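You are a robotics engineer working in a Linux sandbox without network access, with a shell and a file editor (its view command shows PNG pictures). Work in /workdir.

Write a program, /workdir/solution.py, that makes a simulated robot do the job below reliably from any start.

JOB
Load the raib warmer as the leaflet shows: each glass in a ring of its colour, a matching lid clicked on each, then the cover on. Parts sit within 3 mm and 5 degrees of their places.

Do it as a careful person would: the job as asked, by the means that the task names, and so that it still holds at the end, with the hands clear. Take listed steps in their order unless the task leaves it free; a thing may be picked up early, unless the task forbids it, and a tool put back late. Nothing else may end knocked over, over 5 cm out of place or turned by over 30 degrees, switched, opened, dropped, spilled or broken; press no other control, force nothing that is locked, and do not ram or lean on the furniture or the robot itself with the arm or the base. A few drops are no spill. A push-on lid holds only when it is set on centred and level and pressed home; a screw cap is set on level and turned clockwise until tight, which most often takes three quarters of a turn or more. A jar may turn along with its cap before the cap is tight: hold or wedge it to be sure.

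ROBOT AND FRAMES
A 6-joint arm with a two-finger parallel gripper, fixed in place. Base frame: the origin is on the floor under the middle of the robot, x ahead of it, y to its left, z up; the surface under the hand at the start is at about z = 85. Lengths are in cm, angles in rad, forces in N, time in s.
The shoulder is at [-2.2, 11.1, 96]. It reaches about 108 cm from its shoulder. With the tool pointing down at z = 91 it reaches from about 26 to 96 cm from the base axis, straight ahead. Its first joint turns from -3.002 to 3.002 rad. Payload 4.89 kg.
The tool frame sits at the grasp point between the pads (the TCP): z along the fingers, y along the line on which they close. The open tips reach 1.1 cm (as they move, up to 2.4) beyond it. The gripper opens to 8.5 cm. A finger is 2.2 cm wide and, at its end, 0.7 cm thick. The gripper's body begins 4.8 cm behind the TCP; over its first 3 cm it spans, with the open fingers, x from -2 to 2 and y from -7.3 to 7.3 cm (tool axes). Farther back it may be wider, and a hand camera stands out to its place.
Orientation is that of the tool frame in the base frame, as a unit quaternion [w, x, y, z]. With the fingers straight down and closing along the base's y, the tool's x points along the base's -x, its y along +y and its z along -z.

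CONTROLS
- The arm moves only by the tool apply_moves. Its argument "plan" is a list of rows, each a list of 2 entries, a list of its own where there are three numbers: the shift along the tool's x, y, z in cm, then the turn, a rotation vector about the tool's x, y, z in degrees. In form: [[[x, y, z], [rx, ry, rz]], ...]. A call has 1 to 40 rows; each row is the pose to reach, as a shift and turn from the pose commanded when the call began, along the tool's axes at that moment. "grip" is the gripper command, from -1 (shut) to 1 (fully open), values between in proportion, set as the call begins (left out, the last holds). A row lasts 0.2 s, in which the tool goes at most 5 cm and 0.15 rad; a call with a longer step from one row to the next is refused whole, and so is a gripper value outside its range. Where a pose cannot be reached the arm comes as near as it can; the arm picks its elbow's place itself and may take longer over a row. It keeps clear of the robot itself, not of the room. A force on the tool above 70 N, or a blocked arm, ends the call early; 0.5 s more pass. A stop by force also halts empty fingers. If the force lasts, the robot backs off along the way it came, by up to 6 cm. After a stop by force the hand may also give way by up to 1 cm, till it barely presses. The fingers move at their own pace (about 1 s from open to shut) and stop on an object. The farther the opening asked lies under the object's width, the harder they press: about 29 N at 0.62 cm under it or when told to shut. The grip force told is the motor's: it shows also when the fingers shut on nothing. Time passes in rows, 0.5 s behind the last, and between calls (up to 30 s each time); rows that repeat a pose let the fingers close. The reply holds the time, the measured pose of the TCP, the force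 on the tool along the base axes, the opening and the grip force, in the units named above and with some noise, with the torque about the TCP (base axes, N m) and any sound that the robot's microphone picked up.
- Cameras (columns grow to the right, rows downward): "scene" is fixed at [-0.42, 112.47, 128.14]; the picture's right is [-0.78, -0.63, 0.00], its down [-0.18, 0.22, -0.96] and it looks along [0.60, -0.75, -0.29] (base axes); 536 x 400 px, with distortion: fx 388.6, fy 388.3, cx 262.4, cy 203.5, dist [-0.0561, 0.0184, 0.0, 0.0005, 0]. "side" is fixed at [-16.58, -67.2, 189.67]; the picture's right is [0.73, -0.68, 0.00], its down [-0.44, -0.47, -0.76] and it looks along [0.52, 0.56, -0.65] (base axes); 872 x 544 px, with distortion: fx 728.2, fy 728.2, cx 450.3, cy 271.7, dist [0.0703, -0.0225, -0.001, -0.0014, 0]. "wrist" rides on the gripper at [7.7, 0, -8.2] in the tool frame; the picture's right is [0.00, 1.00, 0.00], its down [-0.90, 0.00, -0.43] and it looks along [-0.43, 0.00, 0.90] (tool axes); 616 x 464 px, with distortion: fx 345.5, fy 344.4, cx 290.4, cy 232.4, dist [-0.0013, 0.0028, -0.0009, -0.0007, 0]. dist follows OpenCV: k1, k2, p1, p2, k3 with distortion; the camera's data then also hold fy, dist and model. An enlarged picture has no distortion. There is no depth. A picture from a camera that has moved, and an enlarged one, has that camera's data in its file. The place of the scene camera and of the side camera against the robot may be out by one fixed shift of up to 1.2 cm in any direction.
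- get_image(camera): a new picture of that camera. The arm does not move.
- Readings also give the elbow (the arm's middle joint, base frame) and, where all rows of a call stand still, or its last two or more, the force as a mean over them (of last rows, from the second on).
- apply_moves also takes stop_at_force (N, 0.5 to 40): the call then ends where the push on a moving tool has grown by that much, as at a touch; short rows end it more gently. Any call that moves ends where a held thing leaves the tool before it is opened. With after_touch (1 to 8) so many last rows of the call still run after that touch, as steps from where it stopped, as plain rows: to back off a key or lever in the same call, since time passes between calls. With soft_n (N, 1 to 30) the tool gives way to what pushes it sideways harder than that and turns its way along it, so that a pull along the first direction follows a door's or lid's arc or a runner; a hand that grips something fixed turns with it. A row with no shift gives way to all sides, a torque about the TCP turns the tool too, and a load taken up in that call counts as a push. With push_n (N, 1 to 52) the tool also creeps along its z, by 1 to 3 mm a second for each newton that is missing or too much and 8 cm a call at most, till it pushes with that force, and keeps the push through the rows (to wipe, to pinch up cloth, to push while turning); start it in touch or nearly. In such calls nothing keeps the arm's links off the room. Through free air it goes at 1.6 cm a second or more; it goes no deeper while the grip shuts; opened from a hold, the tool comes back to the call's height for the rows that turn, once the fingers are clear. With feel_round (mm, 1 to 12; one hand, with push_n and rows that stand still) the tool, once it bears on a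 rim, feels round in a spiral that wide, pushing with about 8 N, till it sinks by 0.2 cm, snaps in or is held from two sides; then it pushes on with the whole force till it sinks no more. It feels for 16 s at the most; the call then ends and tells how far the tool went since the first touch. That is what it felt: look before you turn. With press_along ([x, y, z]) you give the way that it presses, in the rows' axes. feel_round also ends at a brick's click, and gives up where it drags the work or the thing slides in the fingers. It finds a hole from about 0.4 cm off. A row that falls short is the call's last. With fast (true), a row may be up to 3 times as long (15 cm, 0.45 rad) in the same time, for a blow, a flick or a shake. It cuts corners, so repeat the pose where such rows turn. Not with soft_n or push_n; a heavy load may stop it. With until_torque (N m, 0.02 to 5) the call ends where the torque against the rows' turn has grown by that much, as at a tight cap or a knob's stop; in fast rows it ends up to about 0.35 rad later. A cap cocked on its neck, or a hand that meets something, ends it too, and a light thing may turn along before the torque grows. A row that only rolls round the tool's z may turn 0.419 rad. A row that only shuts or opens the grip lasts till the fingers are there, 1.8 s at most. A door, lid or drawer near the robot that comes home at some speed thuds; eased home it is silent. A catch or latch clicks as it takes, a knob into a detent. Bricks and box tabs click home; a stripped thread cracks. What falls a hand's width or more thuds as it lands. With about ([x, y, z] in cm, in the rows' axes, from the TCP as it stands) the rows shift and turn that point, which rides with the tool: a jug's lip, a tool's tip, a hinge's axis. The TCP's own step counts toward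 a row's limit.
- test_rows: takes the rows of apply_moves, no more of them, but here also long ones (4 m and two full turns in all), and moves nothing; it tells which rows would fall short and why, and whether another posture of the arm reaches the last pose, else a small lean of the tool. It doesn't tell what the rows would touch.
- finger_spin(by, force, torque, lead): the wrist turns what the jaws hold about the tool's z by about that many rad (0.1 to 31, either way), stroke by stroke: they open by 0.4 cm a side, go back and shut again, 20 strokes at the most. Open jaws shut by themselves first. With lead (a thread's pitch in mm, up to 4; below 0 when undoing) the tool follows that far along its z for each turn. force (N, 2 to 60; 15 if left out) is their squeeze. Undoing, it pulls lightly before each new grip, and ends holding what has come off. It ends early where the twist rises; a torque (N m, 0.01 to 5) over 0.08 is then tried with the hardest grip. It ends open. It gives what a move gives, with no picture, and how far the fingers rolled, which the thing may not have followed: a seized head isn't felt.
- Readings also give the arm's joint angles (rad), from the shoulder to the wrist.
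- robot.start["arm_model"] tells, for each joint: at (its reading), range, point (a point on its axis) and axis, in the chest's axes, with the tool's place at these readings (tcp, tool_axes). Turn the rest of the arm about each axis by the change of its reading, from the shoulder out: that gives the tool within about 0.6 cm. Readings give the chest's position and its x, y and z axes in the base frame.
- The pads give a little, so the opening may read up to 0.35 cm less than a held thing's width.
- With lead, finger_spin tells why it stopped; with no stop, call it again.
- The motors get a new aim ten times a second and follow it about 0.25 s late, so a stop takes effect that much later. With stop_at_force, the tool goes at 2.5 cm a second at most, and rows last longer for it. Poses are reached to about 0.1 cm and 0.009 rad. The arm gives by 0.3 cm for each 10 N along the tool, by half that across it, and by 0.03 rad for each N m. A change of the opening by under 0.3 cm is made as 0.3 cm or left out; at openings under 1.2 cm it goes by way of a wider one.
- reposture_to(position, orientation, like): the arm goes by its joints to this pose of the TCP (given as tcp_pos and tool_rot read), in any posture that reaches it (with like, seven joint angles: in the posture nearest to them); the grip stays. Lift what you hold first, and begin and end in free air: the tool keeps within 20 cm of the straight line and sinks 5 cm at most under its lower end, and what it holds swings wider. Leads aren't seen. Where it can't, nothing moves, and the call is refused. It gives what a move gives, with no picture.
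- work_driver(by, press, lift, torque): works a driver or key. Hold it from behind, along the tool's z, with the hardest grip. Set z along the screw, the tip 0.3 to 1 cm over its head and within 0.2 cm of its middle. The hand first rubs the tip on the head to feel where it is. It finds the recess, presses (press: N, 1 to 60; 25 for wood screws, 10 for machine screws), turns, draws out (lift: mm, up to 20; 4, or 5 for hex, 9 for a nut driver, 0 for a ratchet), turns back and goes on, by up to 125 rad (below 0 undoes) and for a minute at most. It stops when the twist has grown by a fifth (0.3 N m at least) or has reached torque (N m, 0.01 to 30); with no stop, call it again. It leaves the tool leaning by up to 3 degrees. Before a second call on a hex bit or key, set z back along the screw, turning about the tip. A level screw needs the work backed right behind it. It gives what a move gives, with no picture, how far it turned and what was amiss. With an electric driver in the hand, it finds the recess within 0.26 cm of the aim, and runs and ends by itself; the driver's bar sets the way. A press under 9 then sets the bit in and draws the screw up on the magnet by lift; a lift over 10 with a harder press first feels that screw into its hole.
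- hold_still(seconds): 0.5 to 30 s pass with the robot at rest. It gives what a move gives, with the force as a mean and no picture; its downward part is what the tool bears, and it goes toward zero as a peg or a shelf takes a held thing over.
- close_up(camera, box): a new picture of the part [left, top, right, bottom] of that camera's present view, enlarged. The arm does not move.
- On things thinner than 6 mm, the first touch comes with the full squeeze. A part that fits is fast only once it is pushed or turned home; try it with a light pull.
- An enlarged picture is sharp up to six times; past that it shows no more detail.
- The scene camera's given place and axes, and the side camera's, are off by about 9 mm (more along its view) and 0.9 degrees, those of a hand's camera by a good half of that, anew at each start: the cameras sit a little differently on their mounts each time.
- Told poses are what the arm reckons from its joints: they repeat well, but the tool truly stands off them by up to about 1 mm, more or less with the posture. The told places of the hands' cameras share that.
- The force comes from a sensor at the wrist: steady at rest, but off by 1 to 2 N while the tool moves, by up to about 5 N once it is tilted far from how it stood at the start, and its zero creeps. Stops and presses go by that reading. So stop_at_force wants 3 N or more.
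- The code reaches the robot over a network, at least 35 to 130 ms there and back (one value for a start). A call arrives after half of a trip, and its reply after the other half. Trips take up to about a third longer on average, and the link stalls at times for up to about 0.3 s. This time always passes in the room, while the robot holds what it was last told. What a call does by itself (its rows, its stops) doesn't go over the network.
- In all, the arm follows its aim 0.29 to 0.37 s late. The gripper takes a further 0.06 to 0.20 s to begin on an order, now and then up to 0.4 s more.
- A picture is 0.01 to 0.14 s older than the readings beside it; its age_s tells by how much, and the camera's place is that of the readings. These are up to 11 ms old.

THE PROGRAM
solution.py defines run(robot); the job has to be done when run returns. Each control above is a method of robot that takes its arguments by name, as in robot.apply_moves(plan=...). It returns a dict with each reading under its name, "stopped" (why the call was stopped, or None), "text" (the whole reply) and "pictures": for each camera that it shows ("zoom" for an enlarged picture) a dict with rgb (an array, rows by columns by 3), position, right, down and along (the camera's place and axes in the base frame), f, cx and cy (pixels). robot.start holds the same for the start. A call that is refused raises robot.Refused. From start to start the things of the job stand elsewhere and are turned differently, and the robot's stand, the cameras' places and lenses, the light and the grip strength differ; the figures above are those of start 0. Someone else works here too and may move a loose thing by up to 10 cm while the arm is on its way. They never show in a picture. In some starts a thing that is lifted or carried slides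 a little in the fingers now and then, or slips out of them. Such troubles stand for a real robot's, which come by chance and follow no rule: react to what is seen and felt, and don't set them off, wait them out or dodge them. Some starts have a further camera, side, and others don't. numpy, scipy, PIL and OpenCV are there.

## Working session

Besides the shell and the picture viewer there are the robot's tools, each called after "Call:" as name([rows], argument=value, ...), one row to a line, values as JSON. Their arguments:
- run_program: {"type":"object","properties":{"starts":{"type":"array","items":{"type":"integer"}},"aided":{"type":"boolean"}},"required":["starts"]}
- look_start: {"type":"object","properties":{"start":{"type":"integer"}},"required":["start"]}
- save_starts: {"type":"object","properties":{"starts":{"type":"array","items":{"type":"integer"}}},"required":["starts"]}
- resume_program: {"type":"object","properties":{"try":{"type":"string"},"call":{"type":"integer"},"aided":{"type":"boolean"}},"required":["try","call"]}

Start 0 reads:
clock: 0.0
tcp_pos: [37.05, 39.67, 120.7]
tool_rot: [0.0, 0.0, 1.0, 0.0]
force: [0.0, 0.0, 0.0]
ft_torque: [0.0, 0.0, 0.0]
finger_gap: 8.53
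gripper_force: 0.1
joint angles: [0.637, -0.003, 0.0, 1.41, 1.407, 1.571, 0.635]
elbow: [5.49, 0.49, 138.51]
chest position: [0.0, 0.0, 95.99]
chest axes: [[1.0, 0.0004, 0.0], [-0.0004, 1.0, 0.0], [0.0, 0.0, 1.0]]
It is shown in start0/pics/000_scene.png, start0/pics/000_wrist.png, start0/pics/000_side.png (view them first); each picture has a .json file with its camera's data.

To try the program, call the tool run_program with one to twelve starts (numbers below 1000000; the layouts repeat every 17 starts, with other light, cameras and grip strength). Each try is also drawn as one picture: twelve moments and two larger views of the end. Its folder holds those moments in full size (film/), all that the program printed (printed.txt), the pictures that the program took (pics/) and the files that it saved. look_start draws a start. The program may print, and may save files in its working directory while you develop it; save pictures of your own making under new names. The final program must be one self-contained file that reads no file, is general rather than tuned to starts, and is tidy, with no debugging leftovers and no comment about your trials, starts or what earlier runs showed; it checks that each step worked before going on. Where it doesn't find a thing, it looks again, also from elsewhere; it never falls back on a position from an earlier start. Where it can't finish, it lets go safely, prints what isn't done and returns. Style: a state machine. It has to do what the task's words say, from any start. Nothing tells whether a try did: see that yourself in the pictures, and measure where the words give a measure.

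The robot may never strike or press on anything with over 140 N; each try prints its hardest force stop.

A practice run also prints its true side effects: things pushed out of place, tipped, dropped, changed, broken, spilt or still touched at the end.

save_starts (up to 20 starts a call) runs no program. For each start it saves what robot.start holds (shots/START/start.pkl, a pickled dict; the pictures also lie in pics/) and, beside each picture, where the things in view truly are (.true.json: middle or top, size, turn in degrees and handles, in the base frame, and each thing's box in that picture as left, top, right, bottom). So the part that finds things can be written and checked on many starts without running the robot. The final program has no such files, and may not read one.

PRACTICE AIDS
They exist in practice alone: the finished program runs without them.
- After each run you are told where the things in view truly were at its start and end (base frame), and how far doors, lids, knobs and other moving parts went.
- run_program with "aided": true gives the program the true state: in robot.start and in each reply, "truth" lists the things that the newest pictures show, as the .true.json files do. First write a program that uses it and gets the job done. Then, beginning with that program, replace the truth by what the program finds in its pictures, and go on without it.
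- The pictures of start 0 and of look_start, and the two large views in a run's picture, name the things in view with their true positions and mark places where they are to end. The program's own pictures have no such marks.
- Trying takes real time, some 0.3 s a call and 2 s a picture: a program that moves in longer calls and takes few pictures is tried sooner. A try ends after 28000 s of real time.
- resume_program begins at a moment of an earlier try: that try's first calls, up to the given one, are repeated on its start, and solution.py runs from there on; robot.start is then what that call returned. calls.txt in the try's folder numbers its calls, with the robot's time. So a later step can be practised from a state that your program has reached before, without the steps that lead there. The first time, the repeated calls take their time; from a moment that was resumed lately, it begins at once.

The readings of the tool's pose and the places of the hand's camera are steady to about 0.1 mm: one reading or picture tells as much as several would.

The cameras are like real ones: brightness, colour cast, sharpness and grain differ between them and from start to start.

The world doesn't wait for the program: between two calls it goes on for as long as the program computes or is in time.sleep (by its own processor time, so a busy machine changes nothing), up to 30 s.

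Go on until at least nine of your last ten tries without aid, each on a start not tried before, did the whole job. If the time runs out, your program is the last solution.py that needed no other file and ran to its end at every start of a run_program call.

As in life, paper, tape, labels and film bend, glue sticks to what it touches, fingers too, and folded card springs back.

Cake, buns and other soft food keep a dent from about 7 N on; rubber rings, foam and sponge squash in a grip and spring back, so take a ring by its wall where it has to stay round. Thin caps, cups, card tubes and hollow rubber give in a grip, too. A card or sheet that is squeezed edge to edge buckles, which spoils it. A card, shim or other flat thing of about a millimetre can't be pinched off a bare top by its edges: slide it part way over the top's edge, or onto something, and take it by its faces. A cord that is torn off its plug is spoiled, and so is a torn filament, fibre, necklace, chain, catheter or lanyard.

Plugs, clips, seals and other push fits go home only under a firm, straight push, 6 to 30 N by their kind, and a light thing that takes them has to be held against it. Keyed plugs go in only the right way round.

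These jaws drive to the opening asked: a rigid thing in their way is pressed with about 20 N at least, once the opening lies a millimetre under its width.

```bash
cd /workdir; ls -laR . | head -50; for f in start0/pics/*.json; do echo $f; cat $f; echo; done; nproc; free -g; python3 -c "import cv2, numpy, scipy; print(cv2.__version__, numpy.__version__, scipy.__version__)"
```

```text
.:
total 16
drwxr-xr-x  4 agent agent 4096 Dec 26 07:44 .
drwxr-xr-x 22 root  root  4096 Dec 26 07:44 ..
drwxr-xr-x  2 agent agent 4096 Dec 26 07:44 pics
drwxr-xr-x  3 agent agent 4096 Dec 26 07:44 start0

./pics:
total 8
drwxr-xr-x 2 agent agent 4096 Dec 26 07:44 .
drwxr-xr-x 4 agent agent 4096 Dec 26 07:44 ..

./start0:
total 12
drwxr-xr-x 3 agent agent 4096 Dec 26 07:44 .
drwxr-xr-x 4 agent agent 4096 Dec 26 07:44 ..
drwxr-xr-x 2 agent agent 4096 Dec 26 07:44 pics

./start0/pics:
total 1428
drwxr-xr-x 2 agent agent   4096 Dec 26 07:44 .
drwxr-xr-x 3 agent agent   4096 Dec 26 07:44 ..
-rw-r--r-- 1 agent agent    273 Jan  1  1970 000_scene.json
-rw-r--r-- 1 agent agent 327664 Jan  1  1970 000_scene.png
-rw-r--r-- 1 agent agent    276 Jan  1  1970 000_side.json
-rw-r--r-- 1 agent agent 688361 Jan  1  1970 000_side.png
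-rw-r--r-- 1 agent agent    273 Jan  1  1970 000_wrist.json
-rw-r--r-- 1 agent agent 417904 Jan  1  1970 000_wrist.png
start0/pics/000_scene.json
{"position": [-0.42, 112.47, 128.14], "right": [-0.7806, -0.6251, 0.0], "down": [-0.1784, 0.2228, -0.9584], "along": [0.5991, -0.7481, -0.2855], "f": 388.6, "cx": 262.4, "cy": 203.5, "fy": 388.3, "dist": [-0.0561, 0.0184, 0.0, 0.0005, 0], "model": "radial", "age_s": 0.075}
start0/pics/000_side.json
{"position": [-16.58, -67.2, 189.67], "right": [0.7311, -0.6823, 0.0], "down": [-0.4422, -0.4738, -0.7616], "along": [0.5196, 0.5568, -0.6481], "f": 728.2, "cx": 450.3, "cy": 271.7, "fy": 728.2, "dist": [0.0703, -0.0225, -0.001, -0.0014, 0], "model": "radial", "age_s": 0.067}
start0/pics/000_wrist.json
{"position": [29.37, 39.55, 128.82], "right": [-0.0007, 1.0, 0.0001], "down": [0.9029, 0.0006, 0.4299], "along": [0.4299, 0.0004, -0.9029], "f": 345.5, "cx": 290.4, "cy": 232.4, "fy": 344.4, "dist": [-0.0013, 0.0028, -0.0009, -0.0007, 0], "model": "radial", "age_s": 0.053}
2
               total        used        free      shared  buff/cache   available
Mem:               3           0           3           0           0           3
Swap:              0           0           0
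4.12.0 2.3.5 1.16.1
```

View /workdir/start0/pics/000_scene.png

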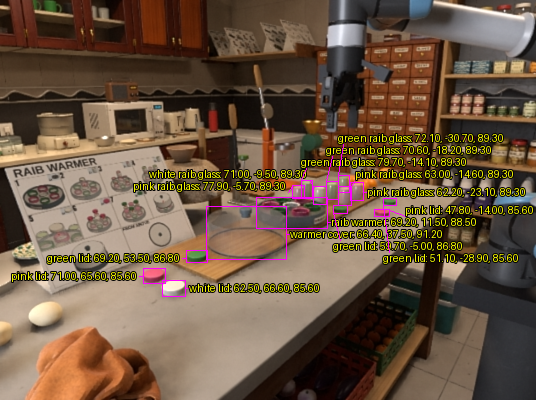

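View /workdir/start0/pics/000_wrist.png

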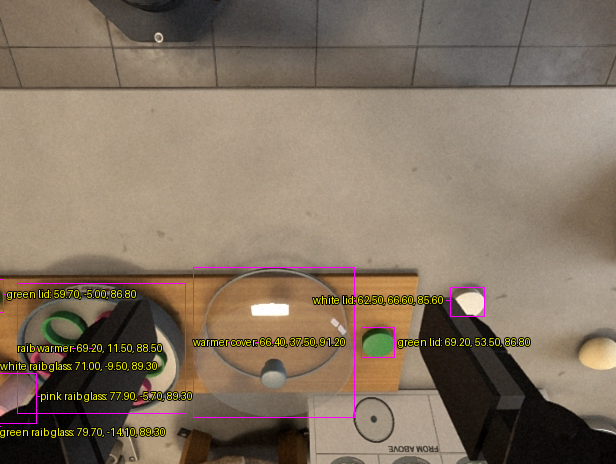

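View /workdir/start0/pics/000_side.png

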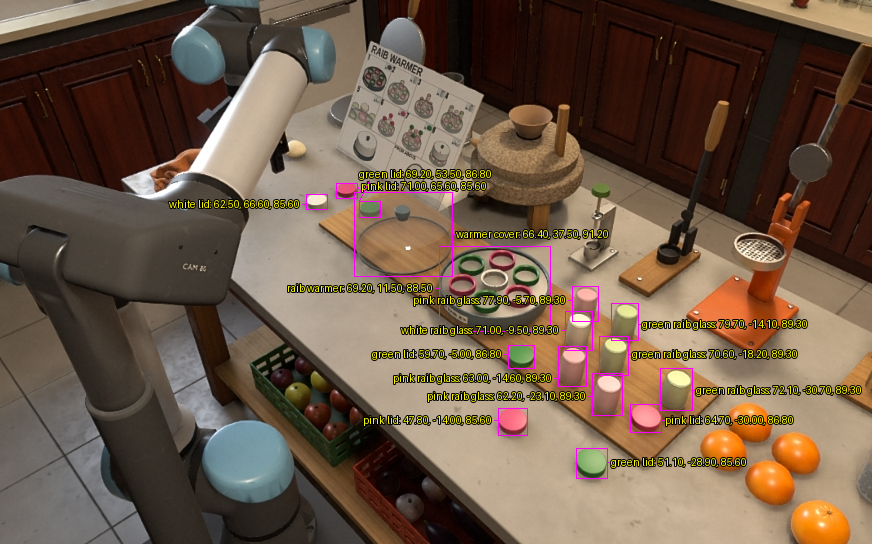

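Call:
save_starts(starts=[0,1,2,3,4,5,6,7,8,9,10,11,12,13,14,15,16])

```text
shots/0: start.pkl, pics/000_scene.true.json, pics/000_wrist.true.json, pics/000_side.true.json
shots/1: start.pkl, pics/000_scene.true.json, pics/000_wrist.true.json, pics/000_side.true.json
shots/2: start.pkl, pics/000_scene.true.json, pics/000_wrist.true.json, pics/000_side.true.json
shots/3: start.pkl, pics/000_scene.true.json, pics/000_wrist.true.json, pics/000_side.true.json
shots/4: start.pkl, pics/000_scene.true.json, pics/000_wrist.true.json, pics/000_side.true.json
shots/5: start.pkl, pics/000_scene.true.json, pics/000_wrist.true.json, pics/000_side.true.json
shots/6: start.pkl, pics/000_scene.true.json, pics/000_wrist.true.json, pics/000_side.true.json
shots/7: start.pkl, pics/000_scene.true.json, pics/000_wrist.true.json, pics/000_side.true.json
shots/8: start.pkl, pics/000_scene.true.json, pics/000_wrist.true.json, pics/000_side.true.json
shots/9: start.pkl, pics/000_scene.true.json, pics/000_wrist.true.json, pics/000_side.true.json
shots/10: start.pkl, pics/000_scene.true.json, pics/000_wrist.true.json, pics/000_side.true.json
shots/11: start.pkl, pics/000_scene.true.json, pics/000_wrist.true.json, pics/000_side.true.json
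shots/12: start.pkl, pics/000_scene.true.json, pics/000_wrist.true.json, pics/000_side.true.json
shots/13: start.pkl, pics/000_scene.true.json, pics/000_wrist.true.json, pics/000_side.true.json
shots/14: start.pkl, pics/000_scene.true.json, pics/000_wrist.true.json, pics/000_side.true.json
shots/15: start.pkl, pics/000_scene.true.json, pics/000_wrist.true.json, pics/000_side.true.json
shots/16: start.pkl, pics/000_scene.true.json, pics/000_wrist.true.json, pics/000_side.true.json
```

```bash
cd /workdir; ls -R shots/0; for f in shots/0/pics/*.true.json; do echo $f; cat $f; echo; done; python3 -c "
import pickle
s=pickle.load(open('shots/0/start.pkl','rb'))
for k,v in s.items():
    if k!='pictures': print(k, ':', v)
for k,v in s['pictures'].items():
    print(k, {a:(b if a!='rgb' else b.shape) for a,b in v.items()})
"
```

```text
shots/0:
pics
start.pkl

shots/0/pics:
000_scene.json
000_scene.png
000_scene.true.json
000_side.json
000_side.png
000_side.true.json
000_wrist.json
000_wrist.png
000_wrist.true.json
shots/0/pics/000_scene.true.json
{"time_s": 0.0, "things": [{"name": "raib warmer", "centre": [69.2, 11.5, 88.5], "size": [23.2, 23.2, 4.6], "yaw": -90.0, "tilt": 0, "foot_top_z": [86.2, 90.8], "box": [256, 197, 327, 228]}, {"name": "white raib glass", "centre": [71.0, -9.5, 89.3], "size": [4.6, 4.6, 6.2], "yaw": -169.0, "tilt": 0, "foot_top_z": [86.2, 92.4], "box": [313, 186, 326, 204]}, {"name": "pink raib glass", "centre": [63.0, -14.6, 89.3], "size": [4.6, 4.6, 6.2], "yaw": -16.0, "tilt": 0, "foot_top_z": [86.2, 92.4], "box": [338, 186, 351, 205]}, {"name": "green raib glass", "centre": [79.7, -14.1, 89.3], "size": [4.6, 4.6, 6.2], "yaw": -126.0, "tilt": 0, "foot_top_z": [86.2, 92.4], "box": [301, 180, 312, 198]}, {"name": "pink raib glass", "centre": [62.2, -23.1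, 89.3], "size": [4.6, 4.6, 6.2], "yaw": 14.0, "tilt": 0, "foot_top_z": [86.2, 92.4], "box": [350, 182, 363, 200]}, {"name": "green raib glass", "centre": [70.6, -18.2, 89.3], "size": [4.6, 4.6, 6.2], "yaw": 62.0, "tilt": 0, "foot_top_z": [86.2, 92.4], "box": [326, 181, 338, 199]}, {"name": "pink raib glass", "centre": [77.9, -5.7, 89.3], "size": [4.6, 4.6, 6.2], "yaw": -96.0, "tilt": 0, "foot_top_z": [86.2, 92.4], "box": [292, 185, 304, 198]}, {"name": "green raib glass", "centre": [72.1, -30.7, 89.3], "size": [4.6, 4.6, 6.2], "yaw": 83.0, "tilt": 0, "foot_top_z": [86.2, 92.4], "box": [338, 175, 349, 192]}, {"name": "warmer cover", "centre": [66.4, 37.5, 91.2], "size": [21.9, 21.9, 10.1], "yaw": -180.0, "tilt": 0, "foot_top_z": [86.2, 96.3], "box": [206, 206, 286, 259]}, {"name": "white lid", "centre": [62.5, 66.6, 85.6], "size": [5.0, 5.0, 1.3], "yaw": -119.0, "tilt": 0, "foot_top_z": [85.0, 86.3], "box": [162, 280, 185, 296]}, {"name": "pink lid", "centre": [71.0, 65.6, 85.6], "size": [5.0, 5.0, 1.3], "yaw": -109.0, "tilt": 0, "foot_top_z": [85.0, 86.3], "box": [143, 268, 165, 283]}, {"name": "green lid", "centre": [69.2, 53.5, 86.8], "size": [5.0, 5.0, 1.3], "yaw": -90.0, "tilt": 0, "foot_top_z": [86.2, 87.5], "box": [186, 250, 207, 262]}, {"name": "pink lid", "centre": [47.8, -14.0, 85.6], "size": [5.0, 5.0, 1.3], "yaw": -175.0, "tilt": 0, "foot_top_z": [85.0, 86.3], "box": [374, 209, 389, 216]}, {"name": "green lid", "centre": [59.7, -5.0, 86.8], "size": [5.0, 5.0, 1.3], "yaw": -72.0, "tilt": 0, "foot_top_z": [86.2, 87.5], "box": [333, 205, 347, 213]}, {"name": "pink lid", "centre": [64.7, -30.0, 86.8], "size": [5.0, 5.0, 1.3], "yaw": -90.0, "tilt": 0, "foot_top_z": [86.2, 87.5]}, {"name": "green lid", "centre": [51.1, -28.9, 85.6], "size": [5.0, 5.0, 1.3], "yaw":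 59.0, "tilt": 0, "foot_top_z": [85.0, 86.3], "box": [383, 198, 396, 205]}]}
shots/0/pics/000_side.true.json
{"time_s": 0.0, "things": [{"name": "raib warmer", "centre": [69.2, 11.5, 88.5], "size": [23.2, 23.2, 4.6], "yaw": -90.0, "tilt": 0, "foot_top_z": [86.2, 90.8], "box": [439, 246, 550, 331]}, {"name": "white raib glass", "centre": [71.0, -9.5, 89.3], "size": [4.6, 4.6, 6.2], "yaw": -169.0, "tilt": 0, "foot_top_z": [86.2, 92.4], "box": [565, 311, 592, 350]}, {"name": "pink raib glass", "centre": [63.0, -14.6, 89.3], "size": [4.6, 4.6, 6.2], "yaw": -16.0, "tilt": 0, "foot_top_z": [86.2, 92.4], "box": [558, 346, 586, 386]}, {"name": "green raib glass", "centre": [79.7, -14.1, 89.3], "size": [4.6, 4.6, 6.2], "yaw": -126.0, "tilt": 0, "foot_top_z": [86.2, 92.4], "box": [611, 303, 638, 340]}, {"name": "pink raib glass", "centre": [62.2, -23.1, 89.3], "size": [4.6, 4.6, 6.2], "yaw": 14.0, "tilt": 0, "foot_top_z": [86.2, 92.4], "box": [592, 373, 622, 415]}, {"name": "green raib glass", "centre": [70.6, -18.2, 89.3], "size": [4.6, 4.6, 6.2], "yaw": 62.0, "tilt": 0, "foot_top_z": [86.2, 92.4], "box": [599, 336, 628, 375]}, {"name": "pink raib glass", "centre": [77.9, -5.7, 89.3], "size": [4.6, 4.6, 6.2], "yaw": -96.0, "tilt": 0, "foot_top_z": [86.2, 92.4], "box": [572, 286, 598, 321]}, {"name": "green raib glass", "centre": [72.1, -30.7, 89.3], "size": [4.6, 4.6, 6.2], "yaw": 83.0, "tilt": 0, "foot_top_z": [86.2, 92.4], "box": [660, 368, 692, 410]}, {"name": "warmer cover", "centre": [66.4, 37.5, 91.2], "size": [21.9, 21.9, 10.1], "yaw": -180.0, "tilt": 0, "foot_top_z": [86.2, 96.3], "box": [354, 192, 452, 276]}, {"name": "white lid", "centre": [62.5, 66.6, 85.6], "size": [5.0, 5.0, 1.3], "yaw": -119.0, "tilt": 0, "foot_top_z": [85.0, 86.3], "box": [306, 194, 327, 209]}, {"name":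 "pink lid", "centre": [71.0, 65.6, 85.6], "size": [5.0, 5.0, 1.3], "yaw": -109.0, "tilt": 0, "foot_top_z": [85.0, 86.3], "box": [336, 183, 357, 198]}, {"name": "green lid", "centre": [69.2, 53.5, 86.8], "size": [5.0, 5.0, 1.3], "yaw": -90.0, "tilt": 0, "foot_top_z": [86.2, 87.5], "box": [359, 201, 380, 217]}, {"name": "pink lid", "centre": [47.8, -14.0, 85.6], "size": [5.0, 5.0, 1.3], "yaw": -175.0, "tilt": 0, "foot_top_z": [85.0, 86.3], "box": [498, 408, 527, 435]}, {"name": "green lid", "centre": [59.7, -5.0, 86.8], "size": [5.0, 5.0, 1.3], "yaw": -72.0, "tilt": 0, "foot_top_z": [86.2, 87.5], "box": [508, 345, 534, 368]}, {"name": "pink lid", "centre": [64.7, -30.0, 86.8], "size": [5.0, 5.0, 1.3], "yaw": -90.0, "tilt": 0, "foot_top_z": [86.2, 87.5], "box": [630, 404, 661, 432]}, {"name": "green lid", "centre": [51.1, -28.9, 85.6], "size": [5.0, 5.0, 1.3], "yaw": 59.0, "tilt": 0, "foot_top_z": [85.0, 86.3], "box": [576, 448, 607, 478]}]}
shots/0/pics/000_wrist.true.json
{"time_s": 0.0, "things": [{"name": "raib warmer", "centre": [69.2, 11.5, 88.5], "size": [23.2, 23.2, 4.6], "yaw": -90.0, "tilt": 0, "foot_top_z": [86.2, 90.8], "box": [17, 283, 185, 413]}, {"name": "white raib glass", "centre": [71.0, -9.5, 89.3], "size": [4.6, 4.6, 6.2], "yaw": -169.0, "tilt": 0, "foot_top_z": [86.2, 92.4], "box": [-38, 341, -2, 391]}, {"name": "pink raib glass", "centre": [63.0, -14.6, 89.3], "size": [4.6, 4.6, 6.2], "yaw": -16.0, "tilt": 0, "foot_top_z": [86.2, 92.4]}, {"name": "green raib glass", "centre": [79.7, -14.1, 89.3], "size": [4.6, 4.6, 6.2], "yaw": -126.0, "tilt": 0, "foot_top_z": [86.2, 92.4], "box": [-38, 381, -10, 425]}, {"name": "pink raib glass", "centre": [62.2, -23.1, 89.3], "size": [4.6, 4.6, 6.2], "yaw": 14.0, "tilt": 0, "foot_top_z": [86.2, 92.4]}, {"name": "green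 raib glass", "centre": [70.6, -18.2, 89.3], "size": [4.6, 4.6, 6.2], "yaw": 62.0, "tilt": 0, "foot_top_z": [86.2, 92.4]}, {"name": "pink raib glass", "centre": [77.9, -5.7, 89.3], "size": [4.6, 4.6, 6.2], "yaw": -96.0, "tilt": 0, "foot_top_z": [86.2, 92.4], "box": [-21, 373, 36, 423]}, {"name": "green raib glass", "centre": [72.1, -30.7, 89.3], "size": [4.6, 4.6, 6.2], "yaw": 83.0, "tilt": 0, "foot_top_z": [86.2, 92.4]}, {"name": "warmer cover", "centre": [66.4, 37.5, 91.2], "size": [21.9, 21.9, 10.1], "yaw": -180.0, "tilt": 0, "foot_top_z": [86.2, 96.3], "box": [193, 267, 354, 417]}, {"name": "white lid", "centre": [62.5, 66.6, 85.6], "size": [5.0, 5.0, 1.3], "yaw": -119.0, "tilt": 0, "foot_top_z": [85.0, 86.3], "box": [450, 287, 484, 316]}, {"name": "pink lid", "centre": [71.0, 65.6, 85.6], "size": [5.0, 5.0, 1.3], "yaw": -109.0, "tilt": 0, "foot_top_z": [85.0, 86.3]}, {"name": "green lid", "centre": [69.2, 53.5, 86.8], "size": [5.0, 5.0, 1.3], "yaw": -90.0, "tilt": 0, "foot_top_z": [86.2, 87.5], "box": [361, 327, 394, 357]}, {"name": "pink lid", "centre": [47.8, -14.0, 85.6], "size": [5.0, 5.0, 1.3], "yaw": -175.0, "tilt": 0, "foot_top_z": [85.0, 86.3]}, {"name": "green lid", "centre": [59.7, -5.0, 86.8], "size": [5.0, 5.0, 1.3], "yaw": -72.0, "tilt": 0, "foot_top_z": [86.2, 87.5], "box": [-38, 279, 3, 312]}, {"name": "pink lid", "centre": [64.7, -30.0, 86.8], "size": [5.0, 5.0, 1.3], "yaw": -90.0, "tilt": 0, "foot_top_z": [86.2, 87.5]}, {"name": "green lid", "centre": [51.1, -28.9, 85.6], "size": [5.0, 5.0, 1.3], "yaw": 59.0, "tilt": 0, "foot_top_z": [85.0, 86.3]}]}
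stopped : None
text : clock: 0.0
tcp_pos: [37.05, 39.67, 120.7]
tool_rot: [0.0, 0.0, 1.0, 0.0]
force: [0.0, 0.0, 0.0]
ft_torque: [0.0, 0.0, 0.0]
finger_gap: 8.53
gripper_force: 0.1
joint angles: [0.637, -0.003, 0.0, 1.41, 1.407, 1.571, 0.635]
elbow: [5.49, 0.49, 138.51]
chest position: [0.0, 0.0, 95.99]
chest axes: [[1.0, 0.0004, 0.0], [-0.0004, 1.0, 0.0], [0.0, 0.0, 1.0]]
clock : 0.0
tcp_pos : [37.05, 39.67, 120.7]
tool_rot : [0.0, 0.0, 1.0, 0.0]
force : [0.0, 0.0, 0.0]
ft_torque : [0.0, 0.0, 0.0]
finger_gap : 8.53
gripper_force : 0.1
joint angles : [0.637, -0.003, 0.0, 1.41, 1.407, 1.571, 0.635]
elbow : [5.49, 0.49, 138.51]
chest position : [0.0, 0.0, 95.99]
chest axes : [[1.0, 0.0004, 0.0], [-0.0004, 1.0, 0.0], [0.0, 0.0, 1.0]]
arm_model : {'at': [0.63635, -0.00279, 0.0, 1.41005, 1.40656, 1.57045, 0.636], 'range': [[-2.96706, 2.96706], [-1.65806, 1.95477], [0.0, 0.0], [0.03491, 2.86234], [-1.15192, 4.76475], [-2.96706, 2.96706], [-3.05433, 3.05433]], 'point': [[6.0, 0.0, 0.0], [-2.2, 11.1, 0.0], [-2.2, 11.1, 0.0], [5.49, 0.49, 42.5], [36.59, 23.48, 48.89], [29.04, 33.69, 48.89], [37.08, 39.63, 38.88]], 'axis': [[0.0, 0.0, 1.0], [-0.5943, 0.8042, 0.0], [0.0, 0.0, 0.0], [-0.5943, 0.8042, 0.0], [0.5943, -0.8042, 0.0], [-0.8042, -0.5943, 0.0005], [-0.0006, 0.0, -1.0]], 'slides': [False, False, False, False, False, False, False], 'tcp': [37.07, 39.63, 24.68], 'tool_axes': [[-1.0, -0.0004, 0.0006], [-0.0004, 1.0, 0.0], [-0.0006, 0.0, -1.0]]}
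scene {'position': array([ -0.42, 112.47, 128.14]), 'right': array([-0.7806, -0.6251,  0.    ]), 'down': array([-0.1784,  0.2228, -0.9584]), 'along': array([ 0.5991, -0.7481, -0.2855]), 'f': 388.6, 'cx': 262.4, 'cy': 203.5, 'fy': 388.3, 'dist': array([-0.0561,  0.0184,  0.    ,  0.0005,  0.    ]), 'model': 'radial', 'age_s': 0.075, 'rgb': (400, 536, 3)}
wrist {'position': array([ 29.37,  39.55, 128.82]), 'right': array([-7.e-04,  1.e+00,  1.e-04]), 'down': array([9.029e-01, 6.000e-04, 4.299e-01]), 'along': array([ 4.299e-01,  4.000e-04, -9.029e-01]), 'f': 345.5, 'cx': 290.4, 'cy': 232.4, 'fy': 344.4, 'dist': array([-0.0013,  0.0028, -0.0009, -0.0007,  0.    ]), 'model': 'radial', 'age_s': 0.053, 'rgb': (464, 616, 3)}
side {'position': array([-16.58, -67.2 , 189.67]), 'right': array([ 0.7311, -0.6823,  0.    ]), 'down': array([-0.4422, -0.4738, -0.7616]), 'along': array([ 0.5196,  0.5568, -0.6481]), 'f': 728.2, 'cx': 450.3, 'cy': 271.7, 'fy': 728.2, 'dist': array([ 0.0703, -0.0225, -0.001 , -0.0014,  0.    ]), 'model': 'radial', 'age_s': 0.067, 'rgb': (544, 872, 3)}
```

```bash
cd /workdir; cat > summ.py <<'E'
import pickle, json, glob, numpy as np, cv2
for s in range(17):
    st=pickle.load(open(f'shots/{s}/start.pkl','rb'))
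    th={}
    for f in glob.glob(f'shots/{s}/pics/*.true.json'):
        for t in json.load(open(f))['things']:
            th[(t['name'],tuple(t['centre']))]=t
    print('==',s,st['tcp_pos'],st['tool_rot'],st['chest position'],list(st['pictures']), st['finger_gap'])
    for k,p in st['pictures'].items(): print('   ',k,p['position'],p['along'],p['f'],p['rgb'].shape)
    for k in sorted(th):
        t=th[k]
        if 'warmer' in t['name']: print('   ',t['name'],t['centre'],t['size'],t['yaw'],t['foot_top_z'])
    print('   G', [(t['name'][0],*t['centre']) for t in th.values() if 'glass' in t['name']], {tuple(t['size']) for t in th.values() if 'glass' in t['name']})
    print('   L', [(t['name'][0],*t['centre']) for t in th.values() if 'lid' in t['name']], {tuple(t['size']) for t in th.values() if 'lid' in t['name']})
    print('   other',[t['name'] for t in th.values() if not any(w in t['name'] for w in ('lid','glass','warmer'))])
E
python3 summ.py
```

```text
== 0 [37.05, 39.67, 120.7] [0.0, 0.0, 1.0, 0.0] [0.0, 0.0, 95.99] ['scene', 'wrist', 'side'] 8.53
    scene [ -0.42 112.47 128.14] [ 0.5991 -0.7481 -0.2855] 388.6 (400, 536, 3)
    wrist [ 29.37  39.55 128.82] [ 4.299e-01  4.000e-04 -9.029e-01] 345.5 (464, 616, 3)
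    side [-16.58 -67.2  189.67] [ 0.5196  0.5568 -0.6481] 728.2 (544, 872, 3)
    raib warmer [69.2, 11.5, 88.5] [23.2, 23.2, 4.6] -90.0 [86.2, 90.8]
    warmer cover [66.4, 37.5, 91.2] [21.9, 21.9, 10.1] -180.0 [86.2, 96.3]
   G [('w', 71.0, -9.5, 89.3), ('p', 63.0, -14.6, 89.3), ('g', 79.7, -14.1, 89.3), ('p', 62.2, -23.1, 89.3), ('g', 70.6, -18.2, 89.3), ('p', 77.9, -5.7, 89.3), ('g', 72.1, -30.7, 89.3)] {(4.6, 4.6, 6.2)}
   L [('w', 62.5, 66.6, 85.6), ('p', 71.0, 65.6, 85.6), ('g', 69.2, 53.5, 86.8), ('p', 47.8, -14.0, 85.6), ('g', 59.7, -5.0, 86.8), ('p', 64.7, -30.0, 86.8), ('g', 51.1, -28.9, 85.6)] {(5.0, 5.0, 1.3)}
   other []
== 1 [54.58, 12.77, 117.76] [-0.001, 0.0, 1.0, 0.001] [-0.01, -0.01, 96.0] ['scene', 'wrist', 'side'] 8.53
    scene [-13.13  80.36 122.87] [ 0.7356 -0.6393 -0.2239] 390.0 (400, 536, 3)
    wrist [ 46.82  12.84 125.91] [ 0.4294  0.0019 -0.9031] 345.5 (464, 616, 3)
    side [ 29.17 -80.42 167.99] [ 0.3544  0.6331 -0.6882] 536.3 (544, 872, 3)
    raib warmer [68.1, -8.9, 88.5] [23.2, 23.2, 4.6] -90.0 [86.2, 90.8]
    warmer cover [68.2, 16.6, 91.2] [21.9, 21.9, 10.1] -90.0 [86.2, 96.3]
   G [('w', 70.1, -24.7, 89.3), ('p', 77.9, -26.5, 89.3), ('g', 76.2, -34.5, 89.3), ('p', 69.3, -35.7, 89.3), ('g', 70.0, -45.0, 89.3), ('p', 76.1, -42.5, 89.3), ('g', 77.4, -49.9, 89.3)] {(4.6, 4.6, 6.2)}
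   L [('w', 73.2, 45.9, 85.6), ('p', 74.2, 38.4, 86.7), ('g', 65.5, 32.4, 86.8), ('p', 56.6, -35.4, 86.8), ('g', 61.5, -27.9, 86.8), ('p', 67.8, -52.7, 86.8), ('g', 49.5, -46.7, 85.6)] {(5.0, 5.0, 1.3)}
   other []
== 2 [39.24, 26.53, 121.05] [0.0, 0.0, 1.0, 0.001] [-0.01, 0.01, 95.99] ['scene', 'wrist', 'side'] 8.53
    scene [ -2.87 149.92 132.29] [ 0.5064 -0.8308 -0.2309] 506.3 (400, 536, 3)
    wrist [ 31.59  26.49 129.18] [ 0.4299  0.002  -0.9029] 345.5 (464, 616, 3)
    side [ 23.56 103.64 168.29] [ 0.4102 -0.6375 -0.6522] 645.4 (544, 872, 3)
    raib warmer [73.5, 15.9, 88.5] [23.2, 23.2, 4.6] 3.0 [86.2, 90.8]
    warmer cover [69.2, 42.0, 91.2] [21.9, 21.9, 10.1] -90.0 [86.2, 96.3]
   G [('w', 69.2, -1.0, 89.3), ('p', 77.4, -2.2, 89.3), ('g', 77.4, -9.0, 89.3), ('p', 69.2, -9.0, 89.3), ('g', 69.5, -15.5, 89.3), ('p', 77.4, -17.0, 89.3), ('g', 87.4, -24.8, 87.3)] {(4.6, 4.6, 6.2)}
   L [('w', 61.0, 58.5, 86.8), ('p', 77.4, 58.5, 86.8), ('g', 68.3, 64.0, 86.7), ('p', 58.1, -24.9, 86.8), ('g', 61.0, -1.0, 86.8), ('p', 67.1, -25.8, 86.8), ('g', 58.6, -11.6, 86.8)] {(5.0, 5.0, 1.3)}
   other []
== 3 [41.15, -32.98, 118.93] [0.0, 0.0, 1.0, 0.0] [0.01, 0.02, 96.01] ['scene', 'wrist', 'side'] 8.52
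    scene [ 15.15 117.06 129.  ] [ 0.611  -0.7376 -0.2873] 426.5 (400, 536, 3)
    wrist [ 33.4  -33.03 127.09] [ 4.312e-01  5.000e-04 -9.022e-01] 345.5 (464, 616, 3)
    side [ 13.66 105.82 209.94] [ 0.4411 -0.4984 -0.7463] 728.2 (544, 872, 3)
    raib warmer [79.2, 16.5, 88.5] [23.2, 23.2, 4.6] -90.0 [86.2, 90.8]
    warmer cover [79.2, 42.0, 91.2] [21.9, 21.9, 10.1] -90.0 [86.2, 96.3]
   G [('w', 79.2, -1.0, 89.3), ('p', 87.4, -1.0, 89.3), ('g', 87.4, -9.0, 89.3), ('p', 79.8, -8.1, 89.3), ('g', 79.2, -15.0, 89.3), ('p', 87.4, -17.0, 89.3), ('g', 86.6, -23.7, 89.3)] {(4.6, 4.6, 6.2)}
   L [('w', 76.5, 57.8, 86.8), ('p', 87.4, 58.5, 86.8), ('g', 76.0, 68.4, 85.6), ('p', 71.0, -9.0, 86.8), ('g', 71.0, -1.0, 86.8), ('p', 73.6, -21.8, 86.8), ('g', 63.9, -17.7, 85.6)] {(5.0, 5.0, 1.3)}
   other []
== 4 [32.31, 31.01, 114.02] [-0.001, 0.0, 1.0, 0.0] [0.0, 0.02, 95.98] ['scene', 'wrist', 'side'] 8.5
    scene [-23.88 149.37 127.66] [ 0.6565 -0.7274 -0.2   ] 506.3 (400, 536, 3)
    wrist [ 24.65  31.13 122.18] [ 0.4291 -0.0011 -0.9032] 345.5 (464, 616, 3)
    side [ 39.84 100.74 187.03] [ 0.2655 -0.5179 -0.8132] 546.1 (544, 872, 3)
    raib warmer [69.2, 26.5, 88.5] [23.2, 23.2, 4.6] -90.0 [86.2, 90.8]
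    warmer cover [69.2, 52.0, 91.2] [21.9, 21.9, 10.1] -90.0 [86.2, 96.3]
   G [('w', 69.2, 9.0, 89.3), ('p', 77.4, 9.0, 89.3), ('g', 79.8, 0.7, 89.3), ('p', 69.2, 1.0, 89.3), ('g', 69.2, -7.0, 89.3), ('p', 77.4, -7.0, 89.3), ('g', 78.0, -17.8, 89.3)] {(4.6, 4.6, 6.2)}
   L [('w', 61.0, 68.5, 86.8), ('p', 76.9, 74.2, 86.6), ('g', 60.7, 76.6, 85.6), ('p', 61.9, 1.8, 86.8), ('g', 61.0, 9.0, 86.8), ('p', 69.1, -14.4, 86.8), ('g', 46.2, -1.6, 85.6)] {(5.0, 5.0, 1.3)}
   other []
== 5 [51.62, -14.66, 119.66] [-0.001, 0.0, 1.0, 0.0] [0.01, 0.02, 96.0] ['scene', 'wrist', 'side'] 8.51
    scene [-61.2   76.22 133.51] [ 0.9327 -0.1194 -0.3402] 494.4 (400, 536, 3)
    wrist [ 44.02 -14.75 127.64] [ 4.298e-01 -7.000e-04 -9.029e-01] 345.5 (464, 616, 3)
    side [-105.31   96.89  205.13] [ 0.7894 -0.2101 -0.5768] 728.2 (544, 872, 3)
    raib warmer [54.9, 42.9, 88.5] [23.2, 23.2, 4.6] -45.0 [86.2, 90.8]
    warmer cover [30.5, 55.9, 91.2] [21.9, 21.9, 10.1] 42.0 [86.2, 96.3]
   G [('w', 67.3, 30.5, 89.3), ('p', 73.1, 36.3, 89.3), ('g', 78.8, 30.7, 89.3), ('p', 73.0, 24.9, 89.3), ('g', 77.6, 19.7, 89.3), ('p', 84.4, 25.0, 89.3), ('g', 87.8, 18.7, 89.3)] {(4.6, 4.6, 6.2)}
   L [('w', 17.1, 83.6, 85.6), ('p', 26.8, 82.4, 86.5), ('g', 11.4, 78.3, 85.6), ('p', 61.7, 6.9, 85.6), ('g', 63.0, 22.6, 86.8), ('p', 81.1, 10.4, 86.8), ('g', 75.5, 3.8, 86.5)] {(5.0, 5.0, 1.3)}
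   other []
== 6 [29.3, 39.85, 116.89] [-0.001, 0.0, 1.0, -0.001] [0.01, 0.01, 96.01] ['scene', 'wrist', 'side'] 8.53
    scene [ -7.75 120.99 123.23] [ 0.6626 -0.7163 -0.2186] 362.7 (400, 536, 3)
    wrist [ 21.65  39.95 125.01] [ 4.298e-01 -3.000e-04 -9.029e-01] 345.5 (464, 616, 3)
    side [ 21.97 117.2  217.08] [ 0.3238 -0.5007 -0.8028] 728.2 (544, 872, 3)
    raib warmer [69.2, 26.5, 88.5] [23.2, 23.2, 4.6] -90.0 [86.2, 90.8]
    warmer cover [69.2, 52.0, 91.2] [21.9, 21.9, 10.1] -90.0 [86.2, 96.3]
   G [('w', 66.6, 8.0, 89.3), ('p', 77.4, 9.0, 89.3), ('g', 68.3, 0.0, 89.3), ('p', 51.3, -18.9, 87.3), ('g', 87.5, -15.7, 87.3), ('p', 77.4, -7.0, 89.3), ('g', 76.0, 1.3, 89.3)] {(4.6, 4.6, 6.2)}
   L [('w', 61.3, 74.9, 86.4), ('p', 77.4, 68.5, 86.8), ('g', 68.9, 72.3, 86.8), ('p', 46.8, -8.1, 85.6), ('g', 57.7, 9.0, 86.8), ('p', 64.7, -18.2, 86.8), ('g', 60.0, -8.5, 86.8)] {(5.0, 5.0, 1.3)}
   other []
== 7 [49.98, 19.18, 120.66] [0.0, 0.0, 1.0, 0.0] [-0.0, -0.01, 96.0] ['scene', 'wrist', 'side'] 8.52
    scene [  0.29 106.72 141.55] [ 0.5584 -0.7229 -0.4071] 367.7 (400, 536, 3)
    wrist [ 42.22  19.13 128.75] [ 4.317e-01  8.000e-04 -9.020e-01] 345.5 (464, 616, 3)
    side [-30.91 157.38 191.36] [ 0.5159 -0.6928 -0.5038] 728.2 (544, 872, 3)
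    raib warmer [64.2, 11.5, 88.5] [23.2, 23.2, 4.6] -90.0 [86.2, 90.8]
    warmer cover [64.2, 37.0, 91.2] [21.9, 21.9, 10.1] -90.0 [86.2, 96.3]
   G [('w', 64.2, -6.0, 89.3), ('p', 81.8, -5.1, 87.3), ('g', 74.8, -14.7, 89.3), ('p', 67.3, -12.1, 89.3), ('g', 64.2, -22.0, 89.3), ('p', 72.4, -24.8, 89.3), ('g', 73.3, -33.9, 89.3)] {(4.6, 4.6, 6.2)}
   L [('w', 67.2, 64.9, 85.6), ('p', 72.4, 53.5, 86.8), ('g', 57.0, 53.9, 86.8), ('p', 44.2, -32.4, 85.6), ('g', 56.0, -6.0, 86.8), ('p', 60.1, -31.4, 86.8), ('g', 51.0, -17.9, 86.4)] {(5.0, 5.0, 1.3)}
   other []
== 8 [50.03, -25.3, 118.83] [0.0, -0.001, 1.0, 0.0] [-0.01, -0.0, 95.99] ['scene', 'wrist', 'side'] 8.53
    scene [-17.09  94.79 126.9 ] [ 0.7861 -0.5656 -0.2495] 432.7 (400, 536, 3)
    wrist [ 42.34 -25.41 126.95] [ 4.295e-01 -2.000e-04 -9.030e-01] 345.5 (464, 616, 3)
    side [ 29.    88.52 182.91] [ 0.3215 -0.5412 -0.777 ] 585.6 (544, 872, 3)
    raib warmer [64.2, 11.5, 88.5] [23.2, 23.2, 4.6] -90.0 [86.2, 90.8]
    warmer cover [64.2, 37.0, 91.2] [21.9, 21.9, 10.1] -90.0 [86.2, 96.3]
   G [('w', 64.2, -6.0, 89.3), ('p', 72.4, -4.4, 89.3), ('g', 71.3, -13.7, 89.3), ('p', 62.7, -18.9, 89.3), ('g', 67.3, -29.4, 89.3), ('p', 72.4, -22.0, 89.3), ('g', 81.5, -32.9, 87.3)] {(4.6, 4.6, 6.2)}
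   L [('w', 56.0, 53.5, 86.8), ('p', 62.3, 61.6, 85.6), ('g', 66.3, 52.3, 86.8), ('p', 56.0, -14.0, 86.8), ('g', 56.0, -6.0, 86.8), ('p', 59.7, -30.0, 86.8), ('g', 53.3, -22.1, 86.8)] {(5.0, 5.0, 1.3)}
   other []
== 9 [42.97, 20.0, 119.09] [0.0, 0.0, 1.0, 0.0] [0.01, 0.0, 95.99] ['scene', 'wrist', 'side'] 8.51
    scene [ 29.59 138.34 125.07] [ 0.3589 -0.8906 -0.2793] 482.3 (400, 536, 3)
    wrist [ 35.34  19.92 127.24] [ 4.325e-01  4.000e-04 -9.017e-01] 345.5 (464, 616, 3)
    side [ 16.92 103.3  178.77] [ 0.4117 -0.5572 -0.7212] 635.3 (544, 872, 3)
    raib warmer [57.6, 27.7, 88.5] [23.2, 23.2, 4.6] -2.0 [86.2, 90.8]
    warmer cover [64.2, 52.0, 91.2] [21.9, 21.9, 10.1] -90.0 [86.2, 96.3]
   G [('w', 64.2, 9.0, 89.3), ('p', 71.1, 9.4, 89.3), ('g', 75.0, -0.1, 89.3), ('p', 64.2, 1.0, 89.3), ('g', 64.2, -7.0, 89.3), ('p', 74.0, -11.6, 89.3), ('g', 66.6, -13.8, 89.3)] {(4.6, 4.6, 6.2)}
   L [('w', 61.6, 68.2, 86.8), ('p', 72.4, 68.5, 86.8), ('g', 68.7, 80.6, 85.6), ('p', 51.9, -15.7, 86.8), ('g', 55.0, 2.8, 86.8), ('p', 59.7, -15.0, 86.8), ('g', 40.8, -1.3, 85.6)] {(5.0, 5.0, 1.3)}
   other []
== 10 [45.98, 26.75, 120.7] [0.0, 0.0, 1.0, 0.0] [0.01, -0.01, 96.01] ['scene', 'wrist', 'side'] 8.51
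    scene [  3.59 159.85 127.06] [ 0.4621 -0.8641 -0.1995] 506.3 (400, 536, 3)
    wrist [ 38.25  26.83 128.84] [ 0.4301  0.0011 -0.9028] 345.5 (464, 616, 3)
    side [ 10.15 109.42 157.71] [ 0.5308 -0.6404 -0.5552] 657.7 (544, 872, 3)
    raib warmer [69.2, 21.5, 88.5] [23.2, 23.2, 4.6] -90.0 [86.2, 90.8]
    warmer cover [69.2, 47.0, 91.2] [21.9, 21.9, 10.1] -90.0 [86.2, 96.3]
   G [('w', 70.5, 5.4, 89.3), ('p', 77.4, 4.0, 89.3), ('g', 77.4, -4.0, 89.3), ('p', 69.2, -4.0, 89.3), ('g', 69.2, -12.0, 89.3), ('p', 77.4, -12.0, 89.3), ('g', 87.5, -19.7, 87.3)] {(4.6, 4.6, 6.2)}
   L [('w', 61.1, 70.4, 86.3), ('p', 72.7, 74.6, 85.6), ('g', 74.8, 62.5, 86.8), ('p', 56.7, -12.3, 86.7), ('g', 59.9, 3.9, 86.8), ('p', 70.5, -19.0, 86.8), ('g', 55.2, -20.8, 86.3)] {(5.0, 5.0, 1.3)}
   other []
== 11 [42.75, 36.39, 116.99] [0.0, 0.0, 1.0, 0.0] [-0.01, 0.01, 95.98] ['scene', 'wrist', 'side'] 8.51
    scene [-15.38 106.41 134.28] [ 0.7599 -0.5594 -0.3311] 388.8 (400, 536, 3)
    wrist [ 35.03  36.49 125.12] [ 4.316e-01  1.000e-04 -9.020e-01] 345.5 (464, 616, 3)
    side [ 45.93 124.38 162.09] [ 0.2173 -0.7214 -0.6575] 571.2 (544, 872, 3)
    raib warmer [69.2, 26.5, 88.5] [23.2, 23.2, 4.6] -90.0 [86.2, 90.8]
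    warmer cover [69.2, 52.0, 91.2] [21.9, 21.9, 10.1] -90.0 [86.2, 96.3]
   G [('w', 70.1, -11.2, 89.3), ('p', 77.4, 9.0, 89.3), ('g', 67.1, 9.6, 89.3), ('p', 69.2, 1.0, 89.3), ('g', 63.2, -12.4, 89.3), ('p', 78.6, -12.5, 89.3), ('g', 71.5, -18.5, 89.3)] {(4.6, 4.6, 6.2)}
   L [('w', 65.3, 67.9, 86.8), ('p', 62.8, 80.7, 85.6), ('g', 75.4, 74.5, 86.5), ('p', 60.4, -1.5, 86.8), ('g', 56.4, 7.7, 86.6), ('p', 57.5, -19.8, 86.5), ('g', 49.5, -3.6, 85.6)] {(5.0, 5.0, 1.3)}
   other []
== 12 [53.3, -17.41, 119.12] [0.001, 0.0, 1.0, 0.0] [0.01, -0.01, 95.99] ['scene', 'wrist', 'side'] 8.52
    scene [-19.47 139.43 129.34] [ 0.6136 -0.7564 -0.2266] 506.3 (400, 536, 3)
    wrist [ 45.65 -17.3  127.25] [ 0.432  -0.001  -0.9018] 345.5 (464, 616, 3)
    side [ 21.14  79.13 186.49] [ 0.3734 -0.4014 -0.8363] 517.2 (544, 872, 3)
    raib warmer [64.2, 16.5, 88.5] [23.2, 23.2, 4.6] -90.0 [86.2, 90.8]
    warmer cover [64.2, 42.0, 91.2] [21.9, 21.9, 10.1] -90.0 [86.2, 96.3]
   G [('w', 64.2, -1.0, 89.3), ('p', 72.1, 0.1, 89.3), ('g', 75.0, -7.9, 89.3), ('p', 65.8, -9.9, 89.3), ('g', 64.2, -17.0, 89.3), ('p', 82.2, -19.4, 87.3), ('g', 71.1, -27.9, 89.3)] {(4.6, 4.6, 6.2)}
   L [('w', 56.8, 69.3, 85.6), ('p', 65.8, 69.7, 85.6), ('g', 60.8, 57.3, 86.8), ('p', 56.0, -9.0, 86.8), ('g', 54.9, -0.3, 86.8), ('p', 56.6, -28.2, 86.8), ('g', 46.1, -16.6, 85.6)] {(5.0, 5.0, 1.3)}
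   other []
== 13 [27.48, 35.78, 121.96] [0.0, 0.0, 1.0, 0.0] [-0.01, 0.0, 96.0] ['scene', 'wrist', 'side'] 8.5
    scene [ 50.93 136.37 144.65] [ 0.2195 -0.8439 -0.4895] 452.3 (400, 536, 3)
    wrist [ 19.73  35.84 130.12] [ 4.317e-01  1.000e-04 -9.020e-01] 345.5 (464, 616, 3)
    side [ -4.02  97.98 167.41] [ 0.6494 -0.467  -0.6001] 675.6 (544, 872, 3)
    raib warmer [77.2, 25.4, 88.5] [23.2, 23.2, 4.6] 1.0 [86.2, 90.8]
    warmer cover [74.2, 52.0, 91.2] [21.9, 21.9, 10.1] -90.0 [86.2, 96.3]
   G [('w', 74.2, 9.0, 89.3), ('p', 82.4, 9.0, 89.3), ('g', 83.4, 2.3, 89.3), ('p', 74.2, 1.0, 89.3), ('g', 74.2, -7.0, 89.3), ('p', 85.9, -8.7, 89.3), ('g', 83.7, -17.7, 89.3)] {(4.6, 4.6, 6.2)}
   L [('w', 66.4, 79.9, 85.6), ('p', 82.4, 68.5, 86.8), ('g', 74.2, 68.5, 86.8), ('p', 61.7, 1.5, 86.7), ('g', 66.0, 9.0, 86.8), ('p', 72.2, -15.5, 86.8), ('g', 62.4, -7.1, 86.8)] {(5.0, 5.0, 1.3)}
   other []
== 14 [40.95, -29.35, 113.31] [0.0, -0.001, 1.0, 0.0] [-0.0, 0.02, 95.98] ['scene', 'wrist', 'side'] 8.52
    scene [  5.67 104.23 136.5 ] [ 0.621  -0.6912 -0.3695] 378.1 (400, 536, 3)
    wrist [ 33.24 -29.29 121.45] [ 4.303e-01  7.000e-04 -9.027e-01] 345.5 (464, 616, 3)
    side [ -3.15 102.74 198.27] [ 0.5058 -0.5271 -0.6829] 728.2 (544, 872, 3)
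    raib warmer [74.2, 11.5, 88.5] [23.2, 23.2, 4.6] -90.0 [86.2, 90.8]
    warmer cover [74.2, 37.0, 91.2] [21.9, 21.9, 10.1] -90.0 [86.2, 96.3]
   G [('w', 74.2, -6.0, 89.3), ('p', 85.9, -6.3, 89.3), ('g', 82.4, -14.0, 89.3), ('p', 56.6, -33.2, 87.3), ('g', 78.1, -24.4, 89.3), ('p', 91.7, -25.9, 87.3), ('g', 74.9, -14.0, 89.3)] {(4.6, 4.6, 6.2)}
   L [('w', 66.0, 53.5, 86.8), ('p', 72.5, 68.2, 85.6), ('g', 81.1, 53.2, 86.8), ('p', 56.9, -13.5, 85.6), ('g', 67.3, -7.1, 86.8), ('p', 71.2, -32.4, 86.8), ('g', 62.6, -26.1, 86.8)] {(5.0, 5.0, 1.3)}
   other []
== 15 [44.19, 8.61, 121.63] [0.0, 0.0, 1.0, 0.0] [-0.01, 0.0, 96.0] ['scene', 'wrist', 'side'] 8.51
    scene [ -3.19  93.4  127.28] [ 0.6862 -0.675  -0.2711] 394.6 (400, 536, 3)
    wrist [ 36.59   8.66 129.77] [ 4.285e-01 -3.000e-04 -9.036e-01] 345.5 (464, 616, 3)
    side [ 26.01  97.12 210.84] [ 0.2856 -0.5577 -0.7794] 728.2 (544, 872, 3)
    raib warmer [69.2, 1.5, 88.5] [23.2, 23.2, 4.6] -90.0 [86.2, 90.8]
    warmer cover [69.2, 27.0, 91.2] [21.9, 21.9, 10.1] -90.0 [86.2, 96.3]
   G [('w', 78.3, -43.8, 89.3), ('p', 72.2, -18.1, 89.3), ('g', 80.1, -25.6, 89.3), ('p', 62.2, -35.6, 89.3), ('g', 69.2, -32.0, 89.3), ('p', 80.4, -33.2, 89.3), ('g', 63.6, -42.5, 89.3)] {(4.6, 4.6, 6.2)}
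   L [('w', 66.6, 54.9, 85.6), ('p', 76.3, 46.0, 86.8), ('g', 64.0, 42.7, 86.8), ('p', 60.3, -26.7, 86.8), ('g', 61.0, -16.0, 86.8), ('p', 71.0, -42.1, 86.8), ('g', 49.6, -27.0, 85.6)] {(5.0, 5.0, 1.3)}
   other []
== 16 [54.95, 10.98, 117.66] [0.0, 0.0, 1.0, 0.0] [-0.01, -0.01, 95.99] ['scene', 'wrist', 'side'] 8.51
    scene [ 12.   122.09 138.99] [ 0.4395 -0.8053 -0.3979] 426.2 (400, 536, 3)
    wrist [ 47.33  11.05 125.77] [ 4.311e-01 -3.000e-04 -9.023e-01] 345.5 (464, 616, 3)
    side [-33.88 119.11 176.57] [ 0.6471 -0.5465 -0.5316] 728.2 (544, 872, 3)
    raib warmer [59.2, 16.5, 88.5] [23.2, 23.2, 4.6] -90.0 [86.2, 90.8]
    warmer cover [59.2, 42.0, 91.2] [21.9, 21.9, 10.1] -90.0 [86.2, 96.3]
   G [('w', 61.3, 0.1, 89.3), ('p', 69.8, -0.1, 89.3), ('g', 67.4, -9.0, 89.3), ('p', 58.2, -6.9, 89.3), ('g', 59.2, -17.0, 89.3), ('p', 66.1, -17.5, 89.3), ('g', 69.8, -25.1, 89.3)] {(4.6, 4.6, 6.2)}
   L [('w', 50.9, 63.3, 86.8), ('p', 67.4, 58.5, 86.8), ('g', 66.5, 70.0, 85.6), ('p', 43.0, -11.6, 85.6), ('g', 47.5, -3.9, 86.8), ('p', 54.7, -25.0, 86.8), ('g', 47.5, -22.0, 86.8)] {(5.0, 5.0, 1.3)}
   other []
```

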